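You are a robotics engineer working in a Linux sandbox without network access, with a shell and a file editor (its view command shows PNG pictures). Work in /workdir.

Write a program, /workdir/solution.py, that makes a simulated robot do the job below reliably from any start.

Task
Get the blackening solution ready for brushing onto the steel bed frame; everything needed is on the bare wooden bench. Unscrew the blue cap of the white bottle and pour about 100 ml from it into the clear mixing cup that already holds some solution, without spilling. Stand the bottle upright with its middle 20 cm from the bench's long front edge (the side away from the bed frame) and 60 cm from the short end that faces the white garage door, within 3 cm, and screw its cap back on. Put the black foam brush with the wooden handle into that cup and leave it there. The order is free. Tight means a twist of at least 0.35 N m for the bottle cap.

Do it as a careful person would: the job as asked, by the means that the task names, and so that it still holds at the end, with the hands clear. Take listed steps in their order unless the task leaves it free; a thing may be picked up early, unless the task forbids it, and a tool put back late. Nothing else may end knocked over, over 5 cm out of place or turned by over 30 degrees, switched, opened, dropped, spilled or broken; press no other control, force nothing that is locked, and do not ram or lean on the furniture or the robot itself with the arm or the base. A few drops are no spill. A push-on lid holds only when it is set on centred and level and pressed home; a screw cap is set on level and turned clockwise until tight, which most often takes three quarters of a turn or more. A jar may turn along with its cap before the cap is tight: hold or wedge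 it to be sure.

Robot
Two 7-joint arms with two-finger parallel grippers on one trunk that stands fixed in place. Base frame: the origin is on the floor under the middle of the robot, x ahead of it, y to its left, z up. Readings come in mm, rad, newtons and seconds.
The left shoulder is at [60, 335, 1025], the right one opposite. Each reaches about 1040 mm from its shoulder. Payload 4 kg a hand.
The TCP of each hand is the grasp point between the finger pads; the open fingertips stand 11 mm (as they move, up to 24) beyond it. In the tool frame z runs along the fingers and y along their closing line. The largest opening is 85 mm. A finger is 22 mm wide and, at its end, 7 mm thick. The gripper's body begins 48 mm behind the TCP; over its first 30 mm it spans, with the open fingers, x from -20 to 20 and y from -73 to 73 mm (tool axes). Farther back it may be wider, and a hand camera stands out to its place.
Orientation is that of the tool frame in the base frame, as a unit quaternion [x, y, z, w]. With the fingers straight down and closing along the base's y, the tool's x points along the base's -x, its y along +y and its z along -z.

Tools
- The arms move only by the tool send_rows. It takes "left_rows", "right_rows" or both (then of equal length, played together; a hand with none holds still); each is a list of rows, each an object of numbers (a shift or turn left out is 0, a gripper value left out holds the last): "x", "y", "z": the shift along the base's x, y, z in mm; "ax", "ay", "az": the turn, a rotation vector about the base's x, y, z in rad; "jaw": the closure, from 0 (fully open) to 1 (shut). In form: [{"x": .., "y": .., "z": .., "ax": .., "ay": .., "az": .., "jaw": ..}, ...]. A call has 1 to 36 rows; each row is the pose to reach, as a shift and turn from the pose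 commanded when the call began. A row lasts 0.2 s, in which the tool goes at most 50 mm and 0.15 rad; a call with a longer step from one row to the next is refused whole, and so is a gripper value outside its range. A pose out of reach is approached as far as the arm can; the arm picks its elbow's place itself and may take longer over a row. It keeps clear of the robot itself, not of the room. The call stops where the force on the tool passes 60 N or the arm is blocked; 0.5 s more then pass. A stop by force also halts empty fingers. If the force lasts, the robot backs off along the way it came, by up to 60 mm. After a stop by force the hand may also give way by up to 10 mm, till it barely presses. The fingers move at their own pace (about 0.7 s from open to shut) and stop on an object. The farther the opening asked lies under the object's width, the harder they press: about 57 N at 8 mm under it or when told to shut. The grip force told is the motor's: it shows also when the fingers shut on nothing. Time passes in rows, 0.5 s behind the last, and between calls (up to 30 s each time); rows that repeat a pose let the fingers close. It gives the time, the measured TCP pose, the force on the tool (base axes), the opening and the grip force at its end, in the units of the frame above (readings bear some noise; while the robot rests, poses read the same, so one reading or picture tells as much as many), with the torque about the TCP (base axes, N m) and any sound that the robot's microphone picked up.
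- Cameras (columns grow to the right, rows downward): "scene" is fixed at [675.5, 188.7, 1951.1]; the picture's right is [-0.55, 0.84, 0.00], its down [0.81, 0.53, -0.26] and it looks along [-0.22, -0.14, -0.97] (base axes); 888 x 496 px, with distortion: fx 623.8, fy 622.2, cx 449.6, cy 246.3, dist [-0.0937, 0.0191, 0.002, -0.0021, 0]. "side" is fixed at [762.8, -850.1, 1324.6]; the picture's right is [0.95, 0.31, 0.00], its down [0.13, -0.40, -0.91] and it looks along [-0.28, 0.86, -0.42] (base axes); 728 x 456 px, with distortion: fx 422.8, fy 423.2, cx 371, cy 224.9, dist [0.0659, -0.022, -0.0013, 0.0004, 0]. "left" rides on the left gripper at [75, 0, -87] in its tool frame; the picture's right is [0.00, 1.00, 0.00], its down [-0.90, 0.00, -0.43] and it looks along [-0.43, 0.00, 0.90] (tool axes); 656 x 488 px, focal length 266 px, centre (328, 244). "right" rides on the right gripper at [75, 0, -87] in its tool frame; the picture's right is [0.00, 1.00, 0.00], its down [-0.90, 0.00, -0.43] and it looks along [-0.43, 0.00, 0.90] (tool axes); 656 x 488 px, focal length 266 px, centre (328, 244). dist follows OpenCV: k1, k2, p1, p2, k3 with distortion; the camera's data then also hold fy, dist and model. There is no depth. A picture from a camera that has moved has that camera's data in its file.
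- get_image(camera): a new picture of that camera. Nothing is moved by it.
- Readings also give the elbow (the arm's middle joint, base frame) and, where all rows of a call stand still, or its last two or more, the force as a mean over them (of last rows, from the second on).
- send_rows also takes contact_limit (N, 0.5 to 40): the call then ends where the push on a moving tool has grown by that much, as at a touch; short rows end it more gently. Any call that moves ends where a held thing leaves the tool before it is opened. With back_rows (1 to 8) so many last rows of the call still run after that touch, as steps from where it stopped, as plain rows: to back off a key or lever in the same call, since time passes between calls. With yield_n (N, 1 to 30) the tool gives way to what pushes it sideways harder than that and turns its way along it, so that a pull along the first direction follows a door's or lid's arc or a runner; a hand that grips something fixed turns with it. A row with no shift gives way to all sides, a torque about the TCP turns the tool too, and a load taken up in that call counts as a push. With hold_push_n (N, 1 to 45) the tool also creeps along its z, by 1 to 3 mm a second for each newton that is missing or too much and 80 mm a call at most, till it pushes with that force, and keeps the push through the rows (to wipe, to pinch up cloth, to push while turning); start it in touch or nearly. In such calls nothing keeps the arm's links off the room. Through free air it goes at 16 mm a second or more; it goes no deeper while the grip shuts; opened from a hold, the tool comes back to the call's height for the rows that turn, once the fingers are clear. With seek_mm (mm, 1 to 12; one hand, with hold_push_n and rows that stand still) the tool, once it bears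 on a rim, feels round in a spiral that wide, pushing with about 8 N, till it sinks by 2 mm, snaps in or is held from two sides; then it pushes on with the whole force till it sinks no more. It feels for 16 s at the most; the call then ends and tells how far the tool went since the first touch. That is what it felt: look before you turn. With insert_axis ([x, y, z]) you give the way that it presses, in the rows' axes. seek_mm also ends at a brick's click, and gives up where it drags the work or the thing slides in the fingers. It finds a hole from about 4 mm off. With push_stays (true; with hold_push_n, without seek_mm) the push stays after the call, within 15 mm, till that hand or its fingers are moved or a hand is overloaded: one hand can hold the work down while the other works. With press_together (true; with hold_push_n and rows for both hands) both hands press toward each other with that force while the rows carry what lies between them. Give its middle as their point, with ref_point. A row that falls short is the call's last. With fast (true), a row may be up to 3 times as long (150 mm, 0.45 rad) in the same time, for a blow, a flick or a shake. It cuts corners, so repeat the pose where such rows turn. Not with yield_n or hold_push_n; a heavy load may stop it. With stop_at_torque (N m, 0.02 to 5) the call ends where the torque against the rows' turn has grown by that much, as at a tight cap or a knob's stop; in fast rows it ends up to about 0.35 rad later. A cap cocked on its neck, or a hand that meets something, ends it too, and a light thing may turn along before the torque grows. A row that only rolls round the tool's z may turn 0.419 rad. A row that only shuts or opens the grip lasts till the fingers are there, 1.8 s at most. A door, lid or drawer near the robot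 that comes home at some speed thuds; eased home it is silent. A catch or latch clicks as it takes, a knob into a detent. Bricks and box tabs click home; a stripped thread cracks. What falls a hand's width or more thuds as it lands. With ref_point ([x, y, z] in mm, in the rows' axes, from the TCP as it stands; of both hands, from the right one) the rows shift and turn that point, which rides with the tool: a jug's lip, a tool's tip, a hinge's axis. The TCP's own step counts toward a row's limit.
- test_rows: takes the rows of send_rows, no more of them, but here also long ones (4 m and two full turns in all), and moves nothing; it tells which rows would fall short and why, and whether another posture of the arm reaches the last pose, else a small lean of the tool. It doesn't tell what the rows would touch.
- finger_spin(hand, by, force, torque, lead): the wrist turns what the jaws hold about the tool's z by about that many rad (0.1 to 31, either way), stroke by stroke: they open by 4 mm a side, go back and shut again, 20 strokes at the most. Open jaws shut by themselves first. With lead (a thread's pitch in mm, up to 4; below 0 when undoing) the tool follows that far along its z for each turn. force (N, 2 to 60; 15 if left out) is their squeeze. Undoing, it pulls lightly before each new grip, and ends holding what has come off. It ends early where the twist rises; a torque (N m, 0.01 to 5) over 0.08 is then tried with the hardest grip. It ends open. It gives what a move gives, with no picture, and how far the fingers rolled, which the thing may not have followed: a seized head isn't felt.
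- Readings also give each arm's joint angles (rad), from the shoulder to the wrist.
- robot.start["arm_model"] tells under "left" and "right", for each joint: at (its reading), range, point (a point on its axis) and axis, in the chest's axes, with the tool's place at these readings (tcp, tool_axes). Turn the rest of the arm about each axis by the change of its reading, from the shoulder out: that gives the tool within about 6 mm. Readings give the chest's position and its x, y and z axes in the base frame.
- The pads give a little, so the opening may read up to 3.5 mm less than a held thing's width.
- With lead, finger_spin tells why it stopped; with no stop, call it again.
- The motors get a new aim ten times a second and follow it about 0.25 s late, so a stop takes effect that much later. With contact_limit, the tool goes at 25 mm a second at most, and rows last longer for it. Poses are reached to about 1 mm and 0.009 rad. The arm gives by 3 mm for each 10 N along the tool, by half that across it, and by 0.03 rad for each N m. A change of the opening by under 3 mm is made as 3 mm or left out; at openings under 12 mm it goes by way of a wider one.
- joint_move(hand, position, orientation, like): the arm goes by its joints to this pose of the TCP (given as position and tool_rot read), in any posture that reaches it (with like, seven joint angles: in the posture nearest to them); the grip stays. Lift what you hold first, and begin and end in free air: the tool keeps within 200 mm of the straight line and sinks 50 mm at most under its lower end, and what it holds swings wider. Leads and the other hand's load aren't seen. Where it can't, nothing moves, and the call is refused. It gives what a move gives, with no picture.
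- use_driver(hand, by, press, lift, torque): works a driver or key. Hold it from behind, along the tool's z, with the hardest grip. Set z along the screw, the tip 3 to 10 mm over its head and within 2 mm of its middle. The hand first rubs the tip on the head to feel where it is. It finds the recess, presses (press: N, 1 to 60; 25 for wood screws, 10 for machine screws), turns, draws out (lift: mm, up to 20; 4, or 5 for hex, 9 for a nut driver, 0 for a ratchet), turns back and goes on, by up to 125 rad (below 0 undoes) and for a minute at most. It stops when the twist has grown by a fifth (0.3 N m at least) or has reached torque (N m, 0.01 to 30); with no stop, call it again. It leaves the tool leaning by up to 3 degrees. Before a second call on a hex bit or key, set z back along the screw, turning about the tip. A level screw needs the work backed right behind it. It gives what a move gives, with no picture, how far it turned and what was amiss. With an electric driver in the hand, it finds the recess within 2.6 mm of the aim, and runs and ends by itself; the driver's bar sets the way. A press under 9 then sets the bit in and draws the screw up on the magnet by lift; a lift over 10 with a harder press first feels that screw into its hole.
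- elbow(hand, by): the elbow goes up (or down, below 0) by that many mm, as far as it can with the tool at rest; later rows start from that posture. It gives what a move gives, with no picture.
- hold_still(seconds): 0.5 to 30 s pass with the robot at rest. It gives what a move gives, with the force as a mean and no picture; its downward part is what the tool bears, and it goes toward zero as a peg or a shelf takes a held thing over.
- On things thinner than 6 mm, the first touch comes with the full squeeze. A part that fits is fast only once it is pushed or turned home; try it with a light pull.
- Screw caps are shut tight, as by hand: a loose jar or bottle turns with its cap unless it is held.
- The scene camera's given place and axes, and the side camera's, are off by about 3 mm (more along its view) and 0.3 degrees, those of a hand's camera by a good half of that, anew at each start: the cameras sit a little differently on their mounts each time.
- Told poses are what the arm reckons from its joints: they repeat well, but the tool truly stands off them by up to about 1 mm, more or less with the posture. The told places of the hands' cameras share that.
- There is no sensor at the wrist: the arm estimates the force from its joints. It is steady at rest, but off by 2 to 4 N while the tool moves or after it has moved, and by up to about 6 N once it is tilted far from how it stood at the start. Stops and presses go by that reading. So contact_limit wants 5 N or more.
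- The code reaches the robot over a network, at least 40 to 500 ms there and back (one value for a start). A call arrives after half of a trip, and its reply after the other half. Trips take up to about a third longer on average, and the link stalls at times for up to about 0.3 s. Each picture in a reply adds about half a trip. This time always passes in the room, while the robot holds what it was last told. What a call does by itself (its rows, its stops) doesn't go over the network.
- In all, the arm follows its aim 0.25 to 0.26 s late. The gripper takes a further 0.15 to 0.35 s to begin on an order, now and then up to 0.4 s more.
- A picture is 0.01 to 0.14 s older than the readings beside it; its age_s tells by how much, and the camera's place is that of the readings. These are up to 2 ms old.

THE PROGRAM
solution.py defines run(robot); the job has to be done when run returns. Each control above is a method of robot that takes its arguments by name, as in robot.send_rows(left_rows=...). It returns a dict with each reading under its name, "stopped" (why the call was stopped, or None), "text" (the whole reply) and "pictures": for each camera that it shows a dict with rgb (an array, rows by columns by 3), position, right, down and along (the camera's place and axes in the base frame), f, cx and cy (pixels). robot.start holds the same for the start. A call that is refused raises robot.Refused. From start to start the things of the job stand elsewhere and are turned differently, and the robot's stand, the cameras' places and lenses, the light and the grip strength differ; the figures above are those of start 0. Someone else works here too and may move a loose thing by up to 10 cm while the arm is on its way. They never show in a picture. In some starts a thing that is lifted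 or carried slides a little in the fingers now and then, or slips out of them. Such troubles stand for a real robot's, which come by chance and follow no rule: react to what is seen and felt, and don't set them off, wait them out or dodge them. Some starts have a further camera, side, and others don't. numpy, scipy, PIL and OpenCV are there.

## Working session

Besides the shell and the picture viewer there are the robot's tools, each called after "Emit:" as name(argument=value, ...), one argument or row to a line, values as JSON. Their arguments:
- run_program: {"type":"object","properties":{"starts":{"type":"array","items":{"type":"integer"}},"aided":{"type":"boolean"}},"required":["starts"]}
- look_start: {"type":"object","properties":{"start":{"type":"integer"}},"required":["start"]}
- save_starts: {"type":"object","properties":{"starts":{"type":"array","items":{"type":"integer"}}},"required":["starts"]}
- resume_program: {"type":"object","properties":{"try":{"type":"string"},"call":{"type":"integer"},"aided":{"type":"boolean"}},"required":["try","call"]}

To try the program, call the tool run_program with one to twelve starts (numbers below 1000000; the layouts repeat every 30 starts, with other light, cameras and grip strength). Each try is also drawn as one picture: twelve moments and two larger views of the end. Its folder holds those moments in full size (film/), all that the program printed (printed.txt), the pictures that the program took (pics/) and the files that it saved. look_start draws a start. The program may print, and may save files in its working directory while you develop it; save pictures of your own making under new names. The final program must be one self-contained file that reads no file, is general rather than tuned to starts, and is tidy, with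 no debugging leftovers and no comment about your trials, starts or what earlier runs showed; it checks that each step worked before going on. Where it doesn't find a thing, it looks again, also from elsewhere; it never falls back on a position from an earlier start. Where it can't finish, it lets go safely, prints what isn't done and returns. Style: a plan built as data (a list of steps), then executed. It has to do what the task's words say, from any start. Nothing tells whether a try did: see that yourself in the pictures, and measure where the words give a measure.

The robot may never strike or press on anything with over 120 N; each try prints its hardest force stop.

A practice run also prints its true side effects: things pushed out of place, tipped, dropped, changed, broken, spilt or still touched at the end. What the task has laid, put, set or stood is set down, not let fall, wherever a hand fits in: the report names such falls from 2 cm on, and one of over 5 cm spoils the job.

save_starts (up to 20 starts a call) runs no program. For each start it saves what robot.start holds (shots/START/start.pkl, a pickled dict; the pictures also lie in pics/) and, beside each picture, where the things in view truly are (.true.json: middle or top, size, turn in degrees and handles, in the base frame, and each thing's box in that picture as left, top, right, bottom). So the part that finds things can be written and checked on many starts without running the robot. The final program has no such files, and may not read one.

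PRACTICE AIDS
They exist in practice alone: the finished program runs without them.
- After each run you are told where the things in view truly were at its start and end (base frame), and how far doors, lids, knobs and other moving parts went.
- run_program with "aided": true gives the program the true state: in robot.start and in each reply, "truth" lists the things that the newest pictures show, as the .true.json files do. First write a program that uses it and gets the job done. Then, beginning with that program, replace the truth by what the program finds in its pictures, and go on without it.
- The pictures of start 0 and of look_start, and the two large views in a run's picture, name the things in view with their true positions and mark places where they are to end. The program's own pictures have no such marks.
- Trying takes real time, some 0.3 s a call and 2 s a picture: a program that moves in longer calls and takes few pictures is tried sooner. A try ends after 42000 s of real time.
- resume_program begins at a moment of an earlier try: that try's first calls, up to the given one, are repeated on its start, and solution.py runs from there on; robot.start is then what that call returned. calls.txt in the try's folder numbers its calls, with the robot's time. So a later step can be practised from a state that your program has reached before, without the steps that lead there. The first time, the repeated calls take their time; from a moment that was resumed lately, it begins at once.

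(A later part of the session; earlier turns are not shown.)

```bash
cd /workdir && sed -n 420,800p src/g_job.py
```

```text
    def recap(self):
        right = self.right
        self.lay_cap()
        self.take_bottle()
        if not self.capped and not self.search("cap"):
            self.stand_bottle_aside()
            self.locate("cap")
        self.stand_for_work()
        if self.capped:
            self.unscrew()
            self.lay_cap()
        self.take_cap()
        self.set_cap_on()
        for _ in range(3):
            why = self.spin(by=14.0, torque=CAP_TWIST, lead=3.0)
            if why:
                break
        right.grip(CAP_OPENING)
        right.go(on_bench(right.p, CAP_TOP + CAP_LOOK), step=15)
        if "twist" not in why or not self.cap_level() < min(self.cap_seat + 2.5, BENCH_TOP + CAP_TOP):
            raise Trouble("the cap has not gone home")
        right.park()

    # ------------------------------------------------------------ pouring

    def watch(self):
        """The right camera's view, without what the bottle hides."""
        foot, axes = self.grip.thing(self.left.p, self.left.R)
        return self.right.view(rings(BOTTLE[:4] + (0, 4), foot, axes), rings(BOTTLE[3:] + (2, 5), foot, axes))

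    def stand_by_cup(self):
        """Has the bottle beside the cup and the right camera over it. Gives the heading and the side for pouring."""
        left, right, room = self.left, self.right, self.room
        right.park()
        self.take_bottle()
        if self.bottle_slide() > 16:
            self.stand_for_work()
        self.update()
        if room.cup is None:
            self.locate("cup")
        yaw, side, way, watch = plan_pour(left, right, self.grip, self.bottle_place(), self.spurned)
        self.carry(*way)
        left.go(*pour_poses(self.grip, room.cup, yaw, side, 0.0), step=15)
        right.travel(*watch)
        self.see_bottle()
        if self.bottle_slide() > 16:
            raise Trouble("the bottle has slid too far between the fingers")
        view = self.watch()
        cup = self.spot("cup", view, room.cup, 115)
        if cup is None:
            self.spurned.append(view.origin)
            right.park()
            self.locate("cup")
            raise Trouble("the cup was not under the camera")
        error, room.cup = cup - room.cup, cup
        if norm(error) > 20:
            raise Trouble("the cup has been moved")
        if norm(error) < 13:
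            self.scene_error[:2] += error
        if find_level(view, cup)[1] < 0.2:
            self.spurned.append(view.origin)
            raise Trouble("the level in the cup is not to be seen")
        return yaw, side

    def pour(self):
        """Tilts in steps till it runs, then by what is missing; the last word has the level at rest."""
        yaw, side = self.stand_by_cup()
        left, cup = self.left, self.room.cup

        def tilt():
            return np.arccos(min(self.grip.thing(left.p, left.R)[1][2, 2], 1.0))

        def tilt_to(angle, swing):
            angles = np.linspace(tilt(), min(angle, MOST_TILT), 12)
            left.go(*pour_poses(self.grip, cup, yaw, side, angles), step=20, swing=swing)
            self.check_bottle()

        def volume():
            view = self.watch()
            note("t %.1f tilt %.1f holds %.0f level %.2f clear %.2f cup %.2f" % (self.link.readings["clock"], np.degrees(tilt()), retained(tilt()), *find_level(view, cup), rim_score(view, cup)), "ml %.0f" % (cup_volume(find_level(view, cup)[0]) - (self.cup_held or 0)))  #dbg
            if rim_score(view, cup) < 0.3:
                raise Trouble("the cup is no longer under the bottle")
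            return cup_volume(find_level(view, cup)[0])

        def missing(wait=0.0):
            if wait:
                self.link.call("hold_still", seconds=wait)
                self.see_bottle()
            self.poured = volume() - self.cup_held
            return POUR_ML - self.poured

        def can_tilt_on():
            return tilt() < MOST_TILT - 0.05

        try:
            tilt_to(DRY_TILT, 0.08)
            self.see_bottle()
            if self.poured < 8:
                self.cup_held = volume()
            wanted = missing()
            if wanted < 8:
                return
            while can_tilt_on():
                tilt_to(tilt_for(retained(tilt()) - min(28, max(wanted, 15))), 0.05)
                if missing() < wanted - 8:
                    break
            keep = []
            for _ in range(4):
                keep.append(retained(tilt()) - missing(1.5) - RUNNING_EXCESS)
                if retained(tilt()) < np.mean(keep[-2:]) + 6 or not can_tilt_on():
                    break
                tilt_to(tilt_for(np.mean(keep[-2:])), 0.006)
            for _ in range(3):
                steepest, empty = tilt(), not can_tilt_on()
                tilt_to(steepest - 0.3, 0.1)
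                wanted = missing(2.5)
                if wanted < 9 or empty:
                    break
                tilt_to(steepest - 0.05, 0.05)
                tilt_to(tilt_for(retained(steepest) - 0.8 * wanted), 0.008)
                self.link.call("hold_still", seconds=2.0)
        finally:
            if self.holds_bottle():
                tilt_to(0.0, 0.1)
        volume()  #dbg

    # ------------------------------------------------------------ the brush

    def holds_brush(self, hand):
        return abs(hand.width - 2 * HANDLE_RADIUS) < 4

    def check_brush(self):
        if not self.holds_brush(self.brush_hold.hand):
            raise Trouble("the brush is not in the hand")

    def hold_brush(self, hand, grip):
        hand.load, self.brush_hold, self.room.brush = grip.load(BRUSH_BALLS), Hold(hand, grip), None

    def release_brush(self):
        self.check_brush()
        hand = self.brush_hold.hand
        hand.grip(BRUSH_OPENING)
        hand.load, self.brush_hold = NO_BALLS, None

    def pinch_brush(self, hand, grip):
        """Closes the fingertips on the handle of the lying brush. Gives the pose in which that lay."""
        p, R = grip.tool(*level(self.room.brush))
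        hand.grip(BRUSH_OPENING)
        hand.travel(way_in(p, R)[0], R)
        view, offsets = hand.view(), np.arange(-20, 21, 2.0)
        pose, value = find_near(lambda b: near_brush_score(view, b), self.room.brush, offsets, offsets, offsets[::2] / 130)
        note("brush near", pose, "%.2f" % value)  #dbg
        if value < 0.38:
            raise Trouble("the brush is not under the hand")
        self.room.brush, (p, R) = pose, grip.tool(*level(pose))
        hand.go(way_in(p, R)[1:3], R, step=15)
        if hand.touch(p, force=8, step=2.5):
            hand.go(hand.p + 1.5 * UP)
        view, offsets = hand.view(), np.arange(-8, 9, 2.0)
        value = find_near(lambda b: np.maximum(near_brush_score(view, b), handle_score(view, b)), pose, offsets, offsets, (-0.03, 0, 0.03))[1]
        note("between the fingers %.2f" % value, hand.p - p)  #dbg
        if value < 0.2:
            hand.go(way_in(p, R)[0], step=20)
            raise Trouble("the brush is not between the fingers")
        hand.grip(0)
        note("brush width", hand.width, hand.p)  #dbg
        if not self.holds_brush(hand):
            raise Trouble("the fingers have missed the handle")
        self.hold_brush(hand, grip)
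        return pose

    def see_brush(self, grip):
        """Notes how the brush sits between the fingers now, after being taken with that grip."""
        self.check_brush()
        hand = self.brush_hold.hand
        view, (origin, frame) = hand.view(), grip.thing(hand.p, hand.R)

        def fit(slide):
            middle, axes = swung(slide)
            return held_brush_score(view, origin + middle @ frame.T, frame @ axes)

        slide, value = find_within(fit, (-28, -4, -0.4), (24, 4, 0.7), (3, 1, 0.03))
        note("brush in hand", slide, "%.2f" % value)  #dbg
        if value < 0.3:
            raise Trouble("the brush is not to be seen in the hand")
        self.hold_brush(hand, grip.after(*swung(slide)))
        return self.brush_hold.grip

    def lay_brush(self):
        """Lays the brush on the bench if a hand has it."""
        if self.brush_hold is not None:
            hand, grip = self.brush_hold
            if grip.thing(hand.p, hand.R)[0][2] > BENCH_TOP + BRUSH_CARRY + 35:
                hand.go(*plan_sinking(hand, grip), step=30)
            balls = place_balls(hand_balls(2 * HANDLE_RADIUS), hand.p, hand.R)
            low = hand.p - (np.min(balls[:, 2] - balls[:, 3]) - BENCH_TOP) * UP
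            hand.go(low + 12 * UP, step=15)
            hand.touch(low, force=8, step=4)
            self.release_brush()
            middle, axes = grip.thing(hand.p, hand.R)
            note("brush laid", middle)  #dbg
            self.room.brush = np.append(middle[:2], brush_yaw(axes))
            hand.go(way_in(hand.p, hand.R)[0], step=20)

    def check_cup(self):
        """Makes sure that the scene camera shows the cup nowhere else, and no bare wood in its place."""
        cup, view = self.room.cup, self.update()
        note("bare at cup %.2f" % view.share(view.wood, rings([(20, 15), (20, 28)], on_bench(cup))))  #dbg
        if self.room.cup is not cup or view.share(view.wood, rings([(20, 15), (20, 28)], on_bench(cup))) > 0.5:
            raise Trouble("the cup has been moved")

    def bring_brush(self):
        """Brings the brush, close over the bench, to the side of the cup. Gives the last move."""
        room = self.room
        for _ in range(4):
            self.lay_brush()
            self.park()
            self.update()
            try:
                move = plan_pick(self.hands, self.locate("brush"))
            except NoWay:
                if room.bottle is not None and norm(room.bottle - room.brush[:2]) < BRUSH_LENGTH:
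                    self.take_bottle()
                    self.stand_bottle_aside()
                raise
            pose = self.pinch_brush(move.hand, move.grip)
            self.check_cup()
            cost, way = plan_brush_way(pose, move)
            if not np.isfinite(cost):
                raise Trouble("the way for the brush is not free")
            move.hand.go(way[0][0], way[1][0], step=15)
            move.hand.go(way[0][1:], way[1][1:], step=30)
            if move.dip is not None:
                return move
        raise Trouble("the brush has not got to the cup")

    def aim_brush(self, move):
        """The brush's grip as it is now, and the yaw and lean nearest to the planned ones that will do with it."""
        grip = self.see_brush(move.grip)
        spin, lean = grid(rad([0, -15, 15]), LEANS)
        costs = dip_costs(move.hand, grip, move.dip[0] + spin, lean) + np.abs(spin) + np.abs(lean - move.dip[1])
        best = np.argmin(costs)
        if not np.isfinite(costs[best]):
            raise Trouble("this grip won't get the brush into the cup")
        return grip, (move.dip[0] + spin[best], lean[best])

    def lower_brush(self, move):
        """Tilts the brush up beside the cup, lowers it in and lets go."""
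        hand, cup = move.hand, self.room.cup
        self.check_cup()
        grip, dip = self.aim_brush(move)
        hand.go(*grip.tool(*rising(move.end, *dipping(cup, *dip, HIGH_CARRY))), step=30)
        grip, dip = self.aim_brush(move)
        self.check_cup()
        (over, inside), R = grip.tool(*dipping(cup, *dip, np.array([HIGH_CARRY, 0])))
        note("re-centre", over - hand.p, turn_vector(R @ hand.R.T))  #dbg
        hand.go(over, R, step=15)
        try:
            hand.touch(inside, force=7, step=5)
            note("lowered", hand.p - inside, hand.width)  #dbg
            self.check_brush()
            self.check_cup()
            if hand.p[2] > inside[2] + 35:
                raise Trouble("the brush has met something on its way into the cup")
        except Trouble:
            hand.follow([over], R, step=20)
            raise
        hand.view()  #dbg
        self.release_brush()
        self.room.dipped = True
        hand.go(backing_away(hand.p, hand.R), step=15)
        hand.view()  #dbg

    def brush_in_cup(self):
        """Whether the scene camera shows no brush on the bench, and a hand's camera shows it in the cup."""
        room = self.room
        room.dipped = True
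        self.park()
        if self.spot("brush", self.update()) is None:
            for hand in self.hands:
                p, R = watch_costs(hand, room.cup)[:2]
                if len(p) and np.isfinite(hand.plan_travel(p[0], R[0])[0]):
                    hand.travel(p[0], R[0])
                    view = hand.view()
                    hand.park()
                    cup = self.spot("cup", view, room.cup, 30)
                    if cup is not None and foam_in_cup(view, cup):
                        return True
        room.dipped = False
        return False

    def dip_brush(self):
        self.lay_brush()
        self.locate("cup")
        if not self.brush_in_cup():
            self.lower_brush(self.bring_brush())
            if not self.brush_in_cup():
                raise Trouble("the brush is not in the cup")

    # ------------------------------------------------------------ at the end, and after a trouble

    def look_over(self):
        """Makes sure that the bottle has stayed in its place."""
        goal = self.room.bench.point(GOAL_FROM_FRONT, GOAL_FROM_END)
        if self.grip is not None or norm(self.locate("bottle") - goal) > 22:
            self.place_bottle()

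    def recover(self):
        """Notes what the hands have lost, and frees them."""
        left, right = self.hands
        left.view(); right.view(); self.overview()  #dbg
        if self.grip is not None and not self.holds_bottle():
            self.grip, left.load = None, NO_BALLS
            left.grip(FULL_OPENING)
            left.follow([left.p - 90 * left.R[:, 2] * (1, 1, 0.3)], left.R, step=20)
        if right.load is CAP_BALLS and not self.holds_cap():
            right.load = NO_BALLS
        if self.brush_hold is not None and not self.holds_brush(self.brush_hold.hand):
            self.brush_hold.hand.load, self.brush_hold = NO_BALLS, None
        for hand in self.hands:
            if not len(hand.load) and hand.width < CAP_OPENING - 5:
                hand.grip(CAP_OPENING)

    def let_go(self):
        """Sets down whatever the hands hold, and takes them out of the way."""
        for part in (self.lay_cap, self.lay_brush, self.right.park, self.stand_bottle_aside, self.left.park):
            try:
                part()
            except Trouble as trouble:
                print(f"Letting go: {trouble}.")
                self.recover()


Step = namedtuple("Step", "what do needs", defaults=(None,))
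PLAN = [
    Step("find the bench and the things on it", Job.survey),
    Step("unscrew the cap", Job.uncap, needs=Job.survey),
    Step("pour 100 ml into the cup", Job.pour, needs=Job.uncap),
    Step("screw the cap back on", Job.recap, needs=Job.uncap),
    Step("stand the bottle in its place", Job.place_bottle, needs=Job.survey),
    Step("put the brush into the cup", Job.dip_brush, needs=Job.survey),
    Step("see that the bottle has stayed in its place", Job.look_over, needs=Job.place_bottle),
]


def attempt(job, step):
    """Does the step, beginning it again after a trouble. Tells whether it is done; if not, the hands have let go."""
    troubles = [None]
    for _ in range(ATTEMPTS):
        try:
            note("t %.0f" % job.link.readings["clock"], "=====", step.what)  #dbg
            if troubles[-1] is NoWay and troubles.count(NoWay) == 1:
                job.look_around()
            step.do(job)
            return True
        except Trouble as trouble:
            print(f"Trying to {step.what}: {trouble}.")
            note("TROUBLE", trouble)  #dbg
            troubles.append(type(trouble))
            job.recover()
    job.let_go()
    return False


def run(robot):
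    job, done = Job(robot), [None]
    for step in PLAN:
        if step.needs in done and attempt(job, step):
            done.append(step.do)
    print(f"Poured about {job.poured:.0f} ml.")
    for step in PLAN:
        if step.do not in done:
            print(f"Not done: {step.what}.")
    note("t %.0f" % job.link.readings["clock"], "END poured %.0f" % job.poured)  #dbg
```

```bash
cd /workdir && cat src/e_hand.py; cat dev/x_brush.py; cat /tmp/q2.py
```

```text
# ---------------------------------------------------------------- moving

FULL_OPENING = 85.0
NO_BALLS = np.zeros((0, 4))


def strain(margin, least, ample):
    """The cost of a margin: 0 where it is ample, 1 at the least that will do, endless below that."""
    return np.where(margin < least, np.inf, (np.maximum(ample - margin, 0) / (ample - least)) ** 2)


def listed(values):
    return [float(v) for v in values]


class Link:
    """The robot with its newest readings."""

    def __init__(self, robot):
        self.robot, self.readings = robot, robot.start

    def call(self, control, **arguments):
        try:
            reply = getattr(self.robot, control)(**arguments)
        except self.robot.Refused as refusal:
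            raise Refusal(f"{control} was refused: {refusal}")
        if "left_position" in reply:
            self.readings = reply
        return reply

    def picture(self, camera):
        return self.call("get_image", camera=camera)["pictures"][camera]


class Hand:
    """One hand with its arm. Its load is what it holds, as balls in the tool frame."""

    def __init__(self, link, name):
        self.link, self.name, self.arm = link, name, Arm(link.robot.start, name)
        self.room, self.other, self.load = None, None, NO_BALLS

    def read(self, key):
        return np.array(self.link.readings[f"{self.name}_{key}"], float)

    @property
    def p(self):
        return self.read("position")

    @property
    def R(self):
        return Rotation.from_quat(self.read("tool_rot")).as_matrix()

    @property
    def width(self):
        return float(self.read("grip_width"))

    @property
    def body(self):
        return np.vstack([hand_balls(self.width), self.load])

    @property
    def balls(self):
        return self.arm.balls(self.p, self.R, self.read("elbow"), self.body)

    def view(self, *in_front):
        picture = self.link.picture(self.name)
        return View(picture, [self.p + block @ self.R.T for block in hand_blocks(self.width)] + list(in_front))

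    def gap(self, p, R, elbow, body, skip, others):
        balls = self.arm.balls(p, R, elbow, body)
        return np.minimum(self.room.clearance(balls, skip), gap_between(balls, others))

    def reach(self, p, R):
        """What it costs that each path, a row of poses, comes near the arm's limits; and the elbow along it."""
        q, elbow, ease = self.arm.solve(p, R)
        jumps = np.abs(np.diff(q, axis=-2)).max((-1, -2), initial=0) > 1.3
        return np.where(jumps, np.inf, strain(ease.min(-1), 8, 60)), elbow

    def cost(self, p, R, body, skip=(), others=NO_BALLS, least=6.0, ample=45.0):
        """The cost of each path: how near it comes to the arm's limits and to what is in the way."""
        R = np.broadcast_to(R, p.shape + (3,))
        cost, elbow = self.reach(p, R)
        for batch in np.array_split(np.flatnonzero(np.isfinite(cost)), 1 + p.size // 15000):
            cost[batch] += strain(self.gap(p[batch], R[batch], elbow[batch], body, skip, others).min(-1), least, ample)
        return cost

    def send(self, rows, **options):
        return self.link.call("send_rows", **{f"{self.name}_rows": rows}, **options)

    def rows(self, p, R):
        moves = np.c_[p - self.p, turn_vector(R @ self.R.T)]
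        return [dict(zip(("x", "y", "z", "ax", "ay", "az"), listed(move))) for move in moves]

    def follow(self, p, R, step=35.0, swing=0.12, **options):
        """Goes through the poses, at most step and swing a row. Tells whether it was stopped on the way."""
        p = np.vstack([self.p, p])
        R = np.concatenate([[self.R], np.broadcast_to(R, (len(p) - 1, 3, 3))])
        shifts, turns = np.diff(p, axis=0), turn_vector(R[1:] @ np.swapaxes(R[:-1], 1, 2))
        marks = np.append(0, np.cumsum(np.maximum(norm(shifts) / step, norm(turns) / swing) + 1e-6))
        count = int(np.ceil(marks[-1]))
        index = np.interp(np.append(np.arange(count) + 0.5, count) / count * marks[-1], marks, np.arange(len(p)))
        k = np.minimum(index.astype(int), len(shifts) - 1)
        p, R = p[k] + (index - k)[:, None] * shifts[k], turn(turns[k], index - k) @ R[k]
        for part in np.array_split(np.arange(len(p)), 1 + len(p) // 22):
            stopped = self.send(self.rows(p[part], R[part]), **options)["stopped"]
            if stopped:
                note(self.name, "stopped:", stopped, self.p, self.read("force"))  #dbg
                return stopped
        return None

    def go(self, p, R=None, **pace):
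        """Goes through the poses and makes sure that it has arrived."""
        p = np.reshape(p, (-1, 3))
        R = np.broadcast_to(self.R if R is None else R, p.shape + (3,))
        stopped = self.follow(p, R, **pace)
        if stopped or norm(self.p - p[-1]) > 8 or norm(turn_vector(R[-1] @ self.R.T)) > 0.06:
            note(self.name, "short", self.p, p[-1], self.read("joint angles"), self.link.readings["text"][-300:])  #dbg
            raise Trouble(f"the {self.name} hand did not get there ({stopped or 'out of reach'})")

    def touch(self, p, force=7.0, step=2.0):
        """Creeps straight toward p. Tells whether it has met something."""
        return bool(self.follow([p], self.R, step=step, contact_limit=force))

    def grip(self, opening):
        """Asks for that opening and waits for the fingers."""
        self.send([{"jaw": float(np.clip(1 - opening / FULL_OPENING, 0, 1))}] * 3)

    def roll(self, angle):
        """Turns about the tool's z."""
        count = int(np.ceil(abs(angle) / 0.35))
        turns = np.outer(np.arange(1, count + 1) / count * angle, self.R[:, 2])
        if self.send([dict(zip(("ax", "ay", "az"), listed(v))) for v in turns])["stopped"]:
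            raise Trouble(f"the {self.name} hand could not roll")

    def plan_travel(self, p, R):
        """The cheapest way to the pose: straight up, by the joints through some postures, straight down.

        A load is kept low and over the bench's bare front part.
        """
        q, body = self.read("joint angles"), self.body
        others = np.vstack([self.other.balls, self.arm.stand])
        heights = np.array([0.0, 50, 110, 180, 260])

        def column(p, R):
            path = p + heights[:, None, None] * np.linspace(0, 1, 6)[:, None] * UP
            R = np.broadcast_to(R, path.shape + (3,))
            angles, elbow, ease = self.arm.solve(path, R)
            gap = self.gap(path, R, elbow, body, (), others)
            fine = (ease.min(1) >= min(ease[0, 0], 8) - 1) & (gap.min(1) >= min(gap[0, 0], 15) - 4)
            fine &= np.abs(np.diff(angles, axis=1)).max((1, 2)) < 0.6
            return angles[:, -1], np.flatnonzero(fine)

        def best_way(i, j, postures):
            legs = np.diff(postures, axis=1)
            paths = postures[:, :-1, None] + np.linspace(0, 1, 24)[:, None] * legs[:, :, None]
            tcp, axes, elbow = self.arm.forward(paths)
            gap = self.gap(tcp, axes, elbow, body, (), others).min((1, 2))
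            cost = (2 * strain(gap, 15, 65) + (heights[i] + heights[j]) / 800 + np.abs(legs).max(-1).sum(-1) / 12
                    + norm(np.diff(tcp, axis=2)).sum((1, 2)) / 2500)
            if len(self.load):
                astray = ramp(np.abs(self.room.bench.measure(tcp)[..., 0] - 170), 80, 200)
                cost += 1.5 * astray.mean((1, 2)) + (tcp[..., 2].max((1, 2)) - max(p[2], self.p[2])) / 250
            k = np.argmin(cost)
            return cost[k], heights[i[k]], heights[j[k]], postures[k, 1:]

        tops, rises = column(self.p, self.R)
        overs, lifts = column(p, R)
        tops += q - tops[0]
        i, j = grid(rises, lifts)
        best = best_way(i, j, np.stack([tops[i], overs[j]], 1))
        random = np.random.default_rng(0)
        for spread in (0.6, 1.0, 1.4):
            if best[0] < 1.2:
                break
            i, j = random.choice(rises, 250), random.choice(lifts, 250)
            via = tops[i] + random.uniform(0.1, 0.9, (250, 7)) * (overs[j] - tops[i])
            via += spread * random.normal(0, (0.3, 0.3, 0.2, 0.3, 0.4, 0.4, 0.4), (250, 7))
            via = np.clip(via, 0.2 - self.arm.limit, self.arm.limit - 0.2)
            via[:, 3] = np.maximum(via[:, 3], 0.4)
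            best = min(best, best_way(i, j, np.stack([tops[i], via, overs[j]], 1)), key=lambda way: way[0])
        return best

    def travel(self, p, R):
        """Goes to the pose through free air, into the posture with the elbow up."""
        cost, rise, lift, postures = self.plan_travel(p, R)
        note(self.name, "travel", p, "cost %.2f" % cost, rise, lift, len(postures), postures[-1])  #dbg
        if not np.isfinite(cost):
            raise NoWay(f"there is no free way for the {self.name} hand")
        if rise:
            self.go(self.p + rise * UP)
        stops = [self.read("joint angles")]
        for posture in postures:
            legs = 1 + int(np.max(np.abs(posture - stops[-1]) / (1.3, 1.3, 1.3, 1.3, 1.6, 1.6, 3.2)))
            stops += list(np.linspace(stops[-1], posture, legs + 1)[1:])
        poses = [self.arm.forward(stop)[:2] for stop in stops[1:-1]] + [(p + lift * UP, R)]
        for posture, pose in zip(stops[1:], poses):
            self.swing(posture, *pose)
        if lift or norm(self.p - p) > 3:
            self.go(p, R)

    def swing(self, posture, p, R):
        """Goes by the joints to the posture or, where the robot won't, by rows along the same way."""
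        try:
            stopped = self.link.call("joint_move", hand=self.name, position=listed(p), like=listed(posture),
                                     orientation=listed(Rotation.from_matrix(R).as_quat()))["stopped"]
        except Refusal:
            note("joint_move refused", self.read("joint angles"), posture)  #dbg
            stopped = self.follow(*self.arm.forward(np.linspace(self.read("joint angles"), posture, 12)[1:])[:2])
        if np.abs(self.read("joint angles") - posture).max() > 0.15: note("posture off", self.read("joint angles"), posture)  #dbg
        if stopped or norm(self.p - p) > 25:
            note("swing stopped", stopped, self.p, p)  #dbg
            raise Trouble(f"the {self.name} arm was stopped on its way ({stopped or 'out of reach'})")

    def upright(self, p, wrist=None):
        """The tool's axes for pointing straight down at p, with the last joint at that angle or about as it is."""
        if wrist is None:
            wrist = np.clip(self.read("joint angles")[6], -2.4, 2.4)
        R = tool_axes(rad(np.arange(0, 360, 2.0)), np.pi / 2)
        return R[np.argmin(np.abs(self.arm.solve(np.tile(p, (len(R), 1)), R)[0][:, 6] - wrist))]

    def park(self):
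        """Goes out of the way of the other arm and of the scene camera."""
        rest = self.arm.shoulder + (305, np.sign(self.arm.shoulder[1]) * 215, 130)
        if norm(self.p - rest) > 60:
            self.travel(rest, self.upright(rest))


def run(robot):
    job = Job(robot)
    job.survey()
    attempt(job, Step("stand the bottle", Job.place_bottle))
    print("done" if attempt(job, Step("dip the brush", Job.dip_brush)) else "NOT DONE")
    note("t %.0f" % job.link.readings["clock"], "END")
import sys; sys.path.insert(0,'/workdir/dev')
from p1 import *
for s in map(int,sys.argv[1:]):
    job=setup(s); room=job.room; park(job.left); park(job.right); room.bottle=room.bench.point(200.,600.); out=[s]
    for _ in range(4):
        move=plan_pick(job.hands,room.brush); room.brush=move.end
        if move.dip is not None: break
    room.brush=None; hand=move.hand
    for piv in (0,0.15,0.3,-0.15):
        g=move.grip.after(*swung(np.array([0,0,piv]))); spin,lean=grid(rad([0,-15,15]),LEANS); job.link.readings[hand.name+'_grip_width']=10
        c=dip_costs(hand,g,move.dip[0]+spin,lean)+np.abs(spin)+np.abs(lean-move.dip[1]); k=np.argmin(c)
        rc=rising_costs(hand,g,rising(move.end[None],*dipping(room.cup,move.dip[0]+spin[k],lean[k],HIGH_CARRY)))[0]
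        put(hand,*move.grip.tool(*dipping(room.cup,*move.dip,HIGH_CARRY)),10); t=time.time()
        try: plan_sinking(hand,g); r='ok'
        except Trouble: r='NOWAY'
        out+=['| %.2f dip %.1f rise %.1f %s %.1fs'%(piv,c[k],rc,r,time.time()-t)]
    print(*out,flush=True)
```

```bash
cd /workdir && cat src/c_view.py src/d_find.py
```

```text
# ---------------------------------------------------------------- seeing

CLIPPED = 249


def ramp(value, low, high):
    return np.clip((value - low) / (high - low), 0, 1)


class View:
    """One picture with its camera, leaving out what the convex bodies in_front hide.

    Colours are scaled so that the bench's wood always looks the same.
    """
    WOOD = np.array([205.0, 176.0, 134.0])

    def __init__(self, picture, in_front=()):
        self.origin = np.array(picture["position"], float)
        self.axes = np.array([picture["right"], picture["down"], picture["along"]], float)
        self.focal = np.array([picture["f"], picture.get("fy", picture["f"])], float)
        self.centre = np.array([picture["cx"], picture["cy"]], float) - 0.5
        self.lens = np.array(picture.get("dist", np.zeros(5)), float)
        rgb = cv2.GaussianBlur(np.asarray(picture["rgb"], np.float32), (0, 0), 0.7)
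        self.size = np.array(rgb.shape[1::-1])
        clipped = rgb.max(2) > CLIPPED
        rgb = rgb * self.balance(rgb)
        self.light = light = rgb.mean(2)
        self.warmth = warmth = (rgb[..., 0] - rgb[..., 2]) / (rgb.sum(2) + 30)
        self.wood = np.maximum(ramp(warmth, 0.085, 0.11) * ramp(warmth, 0.21, 0.18) * ramp(light, 100, 130), clipped)
        self.white = ramp(warmth, 0.105, 0.08) * ramp(warmth, -0.02, 0.005) * ramp(light, 90, 135)
        self.blue = ramp(warmth, 0.005, -0.035)
        self.cool = ramp(warmth, 0.09, 0.05) * ramp(light, 200, 170)
        self.dark = ramp(light, 100, 75) * ramp(warmth, -0.05, -0.02)
        self.tone = np.log(light + 15)
        self.slopes = np.dstack([cv2.Sobel(channel, cv2.CV_32F, dx, 1 - dx, scale=1 / 8)
                                 for dx in (1, 0) for channel in (self.tone, 4 * cv2.GaussianBlur(warmth, (0, 0), 1))])
        self.open = np.zeros(light.shape, np.float32)
        self.open[1:-1, 1:-1] = 1
        for points in in_front:
            pixels = self.project(points)
            pixels = pixels[pixels[:, 0] > -999]
            if len(pixels) > 2:
                cv2.fillConvexPoly(self.open, cv2.convexHull(np.round(pixels).astype(np.int32)), 0)

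    def balance(self, rgb):
        """Channel gains, from the warmest of the pixels that look at bench height in front of the robot."""
        v, u = np.mgrid[0:self.size[1]:4, 0:self.size[0]:4].reshape(2, -1)
        rays = np.c_[(np.c_[u, v] - self.centre) / self.focal, np.ones(len(u))] @ self.axes
        hits = self.origin + rays * (BENCH_TOP - self.origin[2]) / np.minimum(rays[:, 2:], -1e-3)
        ahead = np.all((hits[:, :2] > (430, -800)) & (hits[:, :2] < (1300, 600)), 1)
        colours = rgb[v, u][ahead]
        if len(colours) < 100:
            return np.float32(1)
        colours = colours[colours[:, 0] >= 0.65 * np.percentile(colours[:, 0], 95)]
        if np.sum(colours.max(1) <= CLIPPED) >= 30:
            colours = colours[colours.max(1) <= CLIPPED]
        excess = colours[:, 0] - colours[:, 2]
        top = np.percentile(excess, 95)
        return (self.WOOD / np.maximum(np.median(colours[excess >= top - 0.25 * abs(top)], 0), 40)).astype(np.float32)

    def project(self, points):
        """Pixels of points; those behind the camera or far outside its view come out as -1000."""
        c = (np.asarray(points) - self.origin) @ self.axes.T
        x, y = np.moveaxis(c[..., :2] / np.maximum(c[..., 2:], 1e-3), -1, 0)
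        r2 = np.minimum(x * x + y * y, 9.0)
        k1, k2, p1, p2, k3 = self.lens
        gain = 1 + r2 * (k1 + r2 * (k2 + r2 * k3))
        bent = np.stack([x * gain + 2 * p1 * x * y + p2 * (r2 + 2 * x * x),
                         y * gain + 2 * p2 * x * y + p1 * (r2 + 2 * y * y)], -1)
        return np.where((r2 < 3.5)[..., None], bent * self.focal + self.centre, -1000.0)

    def inside(self, pixels):
        return self.at(self.open, pixels) > 0.99

    @staticmethod
    def at(image, pixels):
        """The image's values at the pixels, 0 outside it."""
        flat = np.asarray(pixels, np.float32).reshape(-1, 2)
        rows = np.concatenate([flat, np.zeros((1024 - len(flat) % 1024, 2), np.float32)]).reshape(-1, 1024, 2)
        values = cv2.remap(image, rows, None, cv2.INTER_LINEAR).reshape((-1,) + image.shape[2:])
        return values[:len(flat)].reshape(pixels.shape[:-1] + image.shape[2:])

    def sample(self, image, points):
        return self.at(image, self.project(points))

    def grain(self, point):
        """The size of a pixel at that point."""
        return norm(point - self.origin) / self.focal[0]

    def across(self, points, along):
        """Pixels of points on a curve, and the unit normals of its image."""
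        pixels = self.project(points)
        tangent = self.project(points + 0.5 * along) - pixels
        return pixels, tangent[..., ::-1] * (1, -1) / (norm(tangent)[..., None] + 1e-9)

    def contrast(self, pixels, normal):
        """How fast the colour changes at the pixels, along the normals."""
        slopes = self.at(self.slopes, pixels)
        return norm(slopes[..., :2] * normal[..., :1] + slopes[..., 2:] * normal[..., 1:])

    def edge(self, curve, faint=0.05):
        """How well (0 to 1) the picture shows an edge along a curve, by the part of it that lies in view."""
        points, along, real = curve
        pixels, normal = self.across(points, along)
        strength = self.contrast(pixels, normal)
        return self.mean(strength / (strength + faint), real & self.inside(pixels))

    def band(self, curve, half_width):
        """How well the picture shows edges on both sides of a curve."""
        points, along, real = curve
        pixels, normal = self.across(points, along)
        aside = normal * (half_width / self.grain(points))[..., None]
        strength = np.sqrt(self.contrast(pixels + aside, normal) * self.contrast(pixels - aside, normal))
        return self.mean(strength / (strength + 0.1), real & self.inside(pixels + aside) & self.inside(pixels - aside))

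    def ridge(self, curve, half_width):
        """How well the picture shows a bright line along a curve."""
        points, along, real = curve
        pixels, normal = self.across(points, along)
        aside = normal * np.maximum(1.0 + half_width / self.grain(points), 2.0)[..., None]
        rise = self.at(self.tone, pixels) - (self.at(self.tone, pixels + aside) + self.at(self.tone, pixels - aside)) / 2
        return self.mean(rise / (np.abs(rise) + 0.15), real & self.inside(pixels + aside) & self.inside(pixels - aside))

    def share(self, image, points):
        """The mean of an image over the points that lie in view."""
        pixels = self.project(points)
        return self.mean(self.at(image, pixels), self.inside(pixels), 0.9)

    @staticmethod
    def mean(values, valid, least=0.6):
        return (values * valid).sum(-1) / np.maximum(valid.sum(-1), least * valid.shape[-1])


class Round:
    """Round bodies (a foot point and an axis each) as a camera sees them; angle 0 faces the camera."""

    def __init__(self, view, foot, axis=UP):
        self.foot, self.axis = foot[..., None, :], np.broadcast_to(axis, foot.shape)[..., None, :]
        to_camera = view.origin - self.foot
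        self.camera_height = np.sum(to_camera * self.axis, -1)
        flat = to_camera - self.camera_height[..., None] * self.axis
        self.camera_radius = norm(flat) + 1e-6
        self.front = flat / self.camera_radius[..., None]
        self.side = np.cross(self.axis, self.front)

    def spoke(self, angle):
        return np.cos(angle)[..., None] * self.front + np.sin(angle)[..., None] * self.side

    def points(self, height, radius, angle):
        height, radius = np.asarray(height, float), np.asarray(radius, float)
        return self.foot + height[..., None] * self.axis + radius[..., None] * self.spoke(angle)

    def hoop(self, height, radius, first=-180, last=180, count=24):
        """A curve round the body between two angles in degrees."""
        angle = rad(first + (np.arange(count) + 0.5) * (last - first) / count)
        return self.points(height, radius, angle), self.spoke(angle + np.pi / 2), True

    def flanks(self, outline, heights):
        """The two curves along which the body stands out against what is behind it."""
        height, hand = grid(heights, (-1, 1))
        radius = np.interp(height, *outline.T)
        slope = (np.interp(height + 0.1, *outline.T) - radius) / 0.1
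        cosine = (radius - slope * (height - self.camera_height)) / self.camera_radius
        angle = hand * np.arccos(np.clip(cosine, -1, 1))
        return self.points(height, radius, angle), self.axis + slope[:, None] * self.spoke(angle), np.abs(cosine) < 0.95


def best_of(score, poses):
    values = np.concatenate([score(poses[i:i + 4000]) for i in range(0, len(poses), 4000)])
    return poses[np.argmax(values)], values.max()


def polish(score, pose, steps, rounds=4):
    """Climbs to the best score near a pose on ever finer grids."""
    pattern = np.stack(grid(*[np.linspace(-1, 1, 7)] * len(pose)), -1)
    for k in range(rounds):
        pose, value = best_of(score, pose + pattern * np.asarray(steps) * 0.45 ** k)
    return pose, value


def most_agreeing(values, width):
    """Which of the values lie in the fullest window of that width."""
    order = np.sort(values)
    first = order[np.argmax(np.searchsorted(order, order + width) - np.arange(len(order)))]
    return (values >= first) & (values <= first + width)


def find_bench(views):
    """The bench by its front edge and its left end, or None where the views don't show both."""
    step = 3.0
    cells = np.stack(np.meshgrid(np.arange(250, 1100, step), np.arange(-1000, 1100, step), indexing="ij"), -1)
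    fronts, ends = [np.zeros((0, 2))], [np.zeros((0, 2))]
    for view in views:
        pixels = view.project(on_bench(cells))
        seen = view.inside(pixels)
        parts, count = ndimage.label(ndimage.binary_opening(view.at(view.wood, pixels) > 0.5, iterations=3))
        if count == 0:
            continue
        top = parts == 1 + np.argmax(np.bincount(parts.ravel())[1:])
        j = np.flatnonzero(top.any(0))
        i = top.argmax(0)[j]
        fronts.append(cells[i, j][(i > 4) & seen[i - 4, j]] - (step / 2, 0))
        i = np.flatnonzero(top.any(1))
        j = top.shape[1] - 1 - top[:, ::-1].argmax(1)[i]
        ends.append(cells[i, j][seen[i, np.minimum(j + 6, top.shape[1] - 1)]] + (0, step / 2))
    fronts, ends = np.vstack(fronts), np.vstack(ends)
    if len(fronts) < 150 or len(ends) < 30:
        return None
    yaw = max(rad(np.arange(-25, 25, 0.25)), key=lambda a: most_agreeing(fronts @ heading(a)[:2], 12).sum())
    fronts = fronts[most_agreeing(fronts @ heading(yaw)[:2], 16)]
    yaw = -np.arctan(np.polyfit(fronts[:, 1], fronts[:, 0], 1)[0])
    back, left = heading(yaw)[:2], heading(yaw + np.pi / 2)[:2]
    front = np.mean(fronts @ back)
    ends = ends[(ends @ back < front + 300) & (ends @ left > np.percentile(fronts @ left, 99) - 30)] @ left
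    if len(ends) < 25 or most_agreeing(ends, 16).sum() < 25:
        return None
    return Bench(front * back + ends[most_agreeing(ends, 16)].mean() * left, yaw)


def find_clutter(views, room):
    """How high other things than those of the job may stand on each bench cell; the first view is from above."""
    cells = room.cells()
    bare = np.any([view.sample(view.wood, on_bench(cells)) >= 0.5 for view in views], 0)
    hull = cv2.convexHull(np.argwhere(ndimage.binary_opening(bare, iterations=2))[:, ::-1].astype(np.int32))
    covered = ndimage.binary_erosion(cv2.fillConvexPoly(np.zeros(bare.shape, np.uint8), hull, 1))
    covered &= np.all(room.bench.measure(cells) > 15, -1)
    eye = views[0].origin
    for x, y, radius, top in room.posts(()):
        for height in np.linspace(0, top, 6):
            behind = eye[:2] + ((x, y) - eye[:2]) * (eye[2] - BENCH_TOP) / (eye[2] - BENCH_TOP - height)
            covered &= norm(cells - behind) > 1.15 * radius + 12
    return carve(views, room, 240.0 * covered)


def carve(views, room, heights):
    """The heights, cut down to where one of the views sees bare wood through them."""
    cells, carved, covered = room.cells(), np.zeros(heights.shape), heights > 0
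    for level in np.arange(0, heights.max(), 20.0):
        for view in views:
            covered[covered] = view.sample(view.wood, on_bench(cells[covered], level)) < 0.5
        covered = ndimage.binary_opening(covered & (heights > level), np.ones((2, 2)))
        carved[covered] = level + 20
    return carved


CAP = np.array([(0, CAP_RADIUS), (CAP_HEIGHT, CAP_RADIUS)])
HANDLE = np.array([(0, HANDLE_RADIUS), (BRUSH_LENGTH, HANDLE_RADIUS)])


def cap_score(view, foot, axis=UP):
    """How well the blue cap fits, with the middle of its lower edge at each foot."""
    cap = Round(view, foot, axis)
    from_above = ramp(np.abs(cap.camera_height - CAP_HEIGHT / 2) / cap.camera_radius, 0.3, 0.8)[..., 0]
    angle = rad(np.arange(-150, 181, 30.0))
    blue = (from_above * view.share(view.blue, cap.points(CAP_HEIGHT, 11, angle))
            + (1 - from_above) * view.share(view.blue, cap.points(8, CAP_RADIUS, angle / 3.5)))
    edges = (2 * view.edge(cap.hoop(CAP_HEIGHT, CAP_RADIUS, 100, 260, 12)) * from_above
             + 2 * view.edge(cap.flanks(CAP, np.arange(2.0, 15, 3))) * (1 - from_above)
             + view.edge(cap.hoop(0, CAP_RADIUS, -75, 75, 12)))
    return (0.25 + 0.75 * blue) * edges / 3


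def held_cap_score(view, foot, axis):
    """How well the cap fits, for the camera of the hand that holds it."""
    cap = Round(view, foot, axis)
    blue = view.share(view.blue, cap.points(CAP_HEIGHT, 13, rad(np.arange(0, 360, 30.0))))
    top, skirt = cap.hoop(CAP_HEIGHT, CAP_RADIUS - 0.5, count=36), cap.hoop(0, CAP_RADIUS - 0.5, -55, 55, 12)
    return (0.5 + 0.5 * blue) * (2 * view.edge(top, 0.1) + view.edge(skirt, 0.1)) / 3


def worn_cap_score(view, foot):
    """How well the upright cap fits, for the camera of the hand that holds the bottle."""
    cap = Round(view, foot)
    blue = view.share(view.blue, cap.points(CAP_HEIGHT / 2, CAP_RADIUS, rad(np.arange(-50, 51, 10.0))))
    edges = (view.edge(cap.hoop(0, CAP_RADIUS, -65, 65, 20), 0.15) + view.edge(cap.flanks(CAP, np.arange(2, 15, 1.5)), 0.15)
             + 0.5 * view.edge(cap.hoop(CAP_HEIGHT, CAP_RADIUS - 0.5, 100, 260, 12), 0.15))
    return (0.25 + 0.75 * blue) * edges / 2.5


def body_score(view, foot, axis=UP, lowest=10):
    """How well the bottle's white body fits, with the middle of its bottom at each foot."""
    body = Round(view, foot, axis)
    height, angle = grid((128, 136, 143), rad(np.arange(-60, 61, 30.0)))
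    from_above = ramp((body.camera_height - 120) / body.camera_radius, 1.5, 3)[..., 0]
    angle = angle * (1 + from_above[..., None])
    white = view.share(view.white, body.points(height, np.interp(height, *BOTTLE.T), angle))
    edges = (view.edge(body.hoop(120, BOTTLE_RADIUS, 70, 290, 16)) * from_above
             + view.edge(body.flanks(BOTTLE, np.linspace(lowest, 153, 18))) * (1 - from_above))
    return (0.2 + 0.8 * white ** 2) * edges


def held_score(view, foot, axis):
    """How well the bottle's shoulder and top fit, with or without the cap, for the camera of the hand that holds it."""
    body = Round(view, foot, axis)
    mouth = body.hoop(NECK_TOP, NECK_RADIUS - 0.6)
    neck = (0.5 * view.ridge(mouth, 0.6) + 0.35 * view.edge(mouth)
            + 0.4 * view.edge(body.flanks(BOTTLE, np.linspace(154, 166, 5))))
    top = np.maximum(neck, cap_score(view, foot + (CAP_TOP - CAP_HEIGHT) * axis, axis))
    return 0.55 * view.edge(body.flanks(BOTTLE, np.linspace(96, 153, 26))) + 0.45 * top


def wears_cap(view, foot, axis):
    """Whether the top of the bottle's neck is much darker than its shoulder."""
    body, angles = Round(view, foot, axis), rad(np.arange(-30, 31, 10.0))
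    neck, shoulder = (view.sample(view.light, body.points(height, np.interp(height, *BOTTLE.T), angles)).mean()
                      for height in (NECK_TOP - 4, 140))
    return neck < 0.55 * shoulder


def mouth_score(view, xy):
    """How well the standing bottle's open mouth fits each place, seen from above."""
    neck = Round(view, on_bench(xy))
    dark = view.share(view.dark, neck.points(NECK_TOP, 0.6 * NECK_RADIUS, rad(np.arange(0, 360, 30.0))))
    return (0.25 + 0.75 * dark) * view.edge(neck.hoop(NECK_TOP, NECK_RADIUS - 1.2))


def top_score(view, xy):
    """How well the cap on the standing bottle fits each place."""
    return cap_score(view, on_bench(xy, CAP_TOP - CAP_HEIGHT))


def loose_cap_score(view, xy):
    return cap_score(view, on_bench(xy))


def bottle_score(view, xy):
    return np.sqrt(body_score(view, on_bench(xy)) * top_score(view, xy))


def open_bottle_score(view, xy):
    from_above = view.origin[2] > BENCH_TOP + NECK_TOP + 80
    body = body_score(view, on_bench(xy))
    return np.sqrt(body * mouth_score(view, xy)) if from_above else body


def cup_score(view, xy):
    cup = Round(view, on_bench(xy))
    height, angle = grid((40, 70, 100), rad(np.arange(-40, 41, 20.0)))
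    inside = cup.points(height, 0.8 * np.interp(height, *CUP.T), angle)
    cool = view.share(view.cool, inside)
    from_side = ramp(cup.camera_radius / cup.camera_height, 0.5, 1.2)[..., 0]
    rim = view.ridge(cup.hoop(RIM_HEIGHT, RIM_RADIUS, count=36), 3.0)
    wall = view.edge(cup.flanks(CUP, np.arange(10.0, 115, 8))) + 0.5 * view.edge(cup.hoop(0, CUP[0, 1], -60, 60, 10))
    return (0.25 + 0.75 * cool) * (rim * (1 - 0.6 * from_side) + 0.5 * wall * from_side)


def rim_score(view, xy):
    """How well the cup fits each place, for a camera that looks into it from nearby."""
    cup = Round(view, on_bench(xy))
    height, angle = grid((60, 80, 100), rad(np.arange(140, 221, 20.0)))
    wall = 1 - view.share(view.wood, cup.points(height, np.interp(height, *CUP.T), angle))
    rim = cup.hoop(RIM_HEIGHT, RIM_RADIUS, count=36)
    return wall * (0.7 * view.band(rim, 2.0) + 0.35 * view.ridge(rim, 3.0)
                   + 0.2 * view.edge(cup.flanks(CUP, np.arange(10.0, 60, 5))))


def foam_score(view, xy):
    """How much a dark patch of the foam's size stands alone on the wood at each place."""
    ring = heading(rad(np.arange(0, 360, 30.0)))
    centre = on_bench(xy, FOAM_HEIGHT / 2)[..., None, :]
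    return view.share(view.dark, centre + np.vstack([3 * ring[::3], 19 * ring])) * view.share(view.wood, centre + 56 * ring)


class Brush:
    """Brushes by their frames: the origin is the middle, x runs along the handle to the foam, y across the foam."""
    TIP, ROOT, HALF, FACE = BRUSH_LENGTH / 2, BRUSH_LENGTH / 2 - FOAM_LENGTH, FOAM_WIDTH / 2, FOAM_HEIGHT / 2

    def __init__(self, middle, axes):
        self.middle, self.axes = middle[..., None, :], np.swapaxes(axes, -1, -2)

    def points(self, along, aside=(0,), above=0):
        return self.middle + np.stack(grid(along, aside, (above,)), -1) @ self.axes

    def lengthwise(self, *place):
        return self.points(*place), self.axes[..., :1, :], True

    def crosswise(self, *place):
        return self.points(*place), self.axes[..., 1:2, :], True


def brush_score(view, poses):
    """How well the whole lying brush fits each pose."""
    brush = Brush(*level(poses))
    tip, root, half = brush.TIP, brush.ROOT, brush.HALF
    foam = np.linspace(root + 6, tip - 6, 5)
    dark = view.share(view.dark, brush.points(foam, np.linspace(5 - half, half - 5, 5), 4))
    sides = view.edge(brush.lengthwise(foam, (-half, half), 2))
    ends = view.edge(brush.crosswise((root, tip), (5 - half, 13 - half, half - 13, half - 5)))
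    axis = brush.lengthwise(np.linspace(6 - tip, root - 8, 12))
    handle = view.ridge(axis, 1.3 * HANDLE_RADIUS) * view.share(view.wood, axis[0])
    return dark ** 2 * (0.25 * sides + 0.15 * ends + 0.8 * handle)


def handle_score(view, poses):
    """How well the handle with its free end fits each pose, for a camera close by."""
    brush = Brush(*level(poses))
    last, rest, beyond = (view.band(brush.lengthwise(np.linspace(*stretch, 8) - brush.TIP), HANDLE_RADIUS)
                          for stretch in ((2, 16), (22, 85), (-18, -4)))
    return np.sqrt(rest * np.maximum(last - 0.7 * beyond, 0))


def near_brush_score(view, poses):
    """How well the handle and the foam's root fit each pose, for a camera close by."""
    brush = Brush(*level(poses))
    root, aside = brush.ROOT, (-20, -12, 12, 20)
    dark = view.share(view.dark, brush.points((root + 3, root + 9), aside, 4))
    bare = 1 - view.share(view.dark, brush.points((root - 14, root - 20), aside))
    sides = view.edge(brush.lengthwise((root + 4, root + 10), (-brush.HALF, brush.HALF), 4))
    end = view.edge(brush.crosswise((root,), aside, -7))
    return dark * bare * (0.15 * sides + 0.3 * end + handle_score(view, poses))


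def held_brush_score(view, middle, axes):
    """How well the brush fits each frame, for the camera of the hand that holds the handle's end."""
    brush = Brush(middle, axes)
    flat, across = np.linspace(brush.ROOT + 3, brush.TIP - 14, 8), (-21, -16, -11, 11, 16, 21)
    handle = brush.lengthwise(brush.ROOT - np.linspace(4, 40, 8))
    pixels = view.project(brush.points(flat[::2], across, brush.FACE))
    darker = view.share(view.tone, handle[0])[..., None] - view.at(view.tone, pixels)
    curves = (brush.lengthwise(flat, (-brush.HALF,), brush.FACE), brush.lengthwise(flat, (brush.HALF,), brush.FACE),
              brush.crosswise((brush.TIP,), across), brush.crosswise((brush.ROOT,), across, -brush.FACE))
    outline = sum(view.edge(curve, 0.1) for curve in curves) + view.band(handle, HANDLE_RADIUS)
    return view.mean(ramp(darker, 0.15, 0.45), view.inside(pixels)) * outline / 5


def foam_in_cup(view, cup):
    """Whether a camera that looks down into the cup sees black foam there, and not just the blue liquid."""
    spots = on_bench(cup + np.stack(grid(*[np.arange(-24, 25, 3.0)] * 2), -1), FOAM_LENGTH)
    note("foam share %.2f" % view.share(view.dark * ramp(view.light, 80, 60), spots))  #dbg
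    return view.share(view.dark * ramp(view.light, 80, 60), spots) > 0.13


def places(room, near, radius, step):
    """A grid of bench points round a place, or over the front part of the bench where there is none."""
    if near is None:
        return room.bench.point(*grid(np.arange(0, 420, step), np.arange(0, 1400, step)))
    offsets = np.arange(-radius, radius + step, step)
    return np.stack(grid(offsets, offsets), -1) + near[:2]


def find_round(score, view, room, near=None, radius=0):
    """The best place for a round thing, and its score."""
    middle = room.bench.point(150, 600) if near is None else near
    step = np.clip(2.2 * view.grain(on_bench(middle, 100)), 1.0, 4.0)
    xy, _ = best_of(lambda p: score(view, p), places(room, near, radius, step))
    return polish(lambda p: score(view, p), xy, (2 * step, 2 * step))


def find_brush(view, room, near=None, radius=0):
    """The best pose for the brush, and its score."""
    spots = places(room, near, radius + BRUSH_LENGTH / 2, 5.0)
    values = foam_score(view, spots)
    step = np.clip(2.0 * view.grain(on_bench(spots[np.argmax(values)])), 1.5, 3.0)
    dx, dy, yaw = grid(np.arange(-9, 9.1, step), np.arange(-9, 9.1, step), rad(np.arange(0, 360, 3.0)))
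    offsets = np.c_[np.c_[dx, dy] - (BRUSH_LENGTH - FOAM_LENGTH) / 2 * heading(yaw)[:, :2], yaw]
    found = [] if near is None else [polish(lambda p: brush_score(view, p), near, (14, 14, 0.15), 5)]
    for _ in range(4):
        spot = spots[np.argmax(values)]
        pose, _ = best_of(lambda p: brush_score(view, p), np.append(spot, 0) + offsets)
        found.append(polish(lambda p: brush_score(view, p), pose, (4, 4, 0.06)))
        values[norm(spots - spot) < 35] = 0
        if values.max() < 0.2:
            break
    return max(found, key=lambda f: f[1])


def find_near(score, pose, *offsets):
    """The best pose on a grid of offsets from a pose, polished, and its score."""
    pose, _ = best_of(score, pose + np.stack(grid(*offsets), -1))
    return polish(score, pose, [1.2 * (axis[1] - axis[0]) for axis in offsets], 3)


def find_within(score, low, high, steps):
    """The best pose between two bounds, by ever closer samples round the best ones so far, and its score."""
    random = np.random.default_rng(0)
    poses = random.uniform(low, high, (8000, len(low)))
    values = score(poses)
    for k in range(6):
        best = np.argsort(values)[-(200 >> k):]
        near = random.choice(poses[best], 2000) + random.normal(0, np.multiply(steps, 0.7 ** k), (2000, len(low)))
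        poses, values = np.vstack([poses[best], near]), np.append(values[best], score(near))
    return poses[np.argmax(values)], values.max()


def find_level(view, cup):
    """The height at which the liquid meets the cup's far wall, seen over the rim, and how clear (0 to 1) that is."""
    heights, angles = np.arange(8, 95, 0.25), rad(np.arange(100, 261, 2.5))
    wall = Round(view, on_bench(cup))
    points = wall.points(heights[:, None], np.interp(heights, *CUP.T)[:, None] - 1, angles)
    pixels, normal = view.across(points, wall.spoke(angles + np.pi / 2))
    share = (BENCH_TOP + RIM_HEIGHT - points[..., 2:]) / (view.origin[2] - points[..., 2:])
    seen = view.inside(pixels) & (norm((points + share * (view.origin - points))[..., :2] - cup) < RIM_RADIUS - 7)
    strength = view.contrast(pixels, normal)
    profile = view.mean(strength / (strength + 0.15), seen, 0.2)
    k = np.argmax(profile)
    near = slice(max(k - 16, 0), k + 17)
    weights = np.maximum(profile[near] - 0.7 * profile[k], 1e-9)
    return np.sum(heights[near] * weights) / weights.sum(), profile[k] - np.median(profile)


def cup_volume(level):
    """The millilitres in the cup at that level."""
    heights = np.linspace(0, level, 50)
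    return np.pi * np.mean(np.interp(heights, *CUP.T) ** 2) * level / 1000


def retained(tilt):
    """The millilitres that the bottle can hold at that tilt."""
    heights = np.arange(1.5, NECK_TOP, 1.0)
    radii = np.interp(heights, *BOTTLE.T) - 1
    chord = np.clip(((NECK_TOP - heights) / np.tan(tilt) - (NECK_RADIUS - 1)) / radii, -1, 1)
    return np.sum(radii ** 2 * (np.pi - np.arccos(chord) + chord * np.sqrt(1 - chord ** 2))) / 1000


def tilt_for(millilitres):
    """The tilt at which the bottle holds just so much."""
    tilts = rad(np.arange(112, 39, -1.0))
    return np.interp(millilitres, [retained(tilt) for tilt in tilts], tilts)
```

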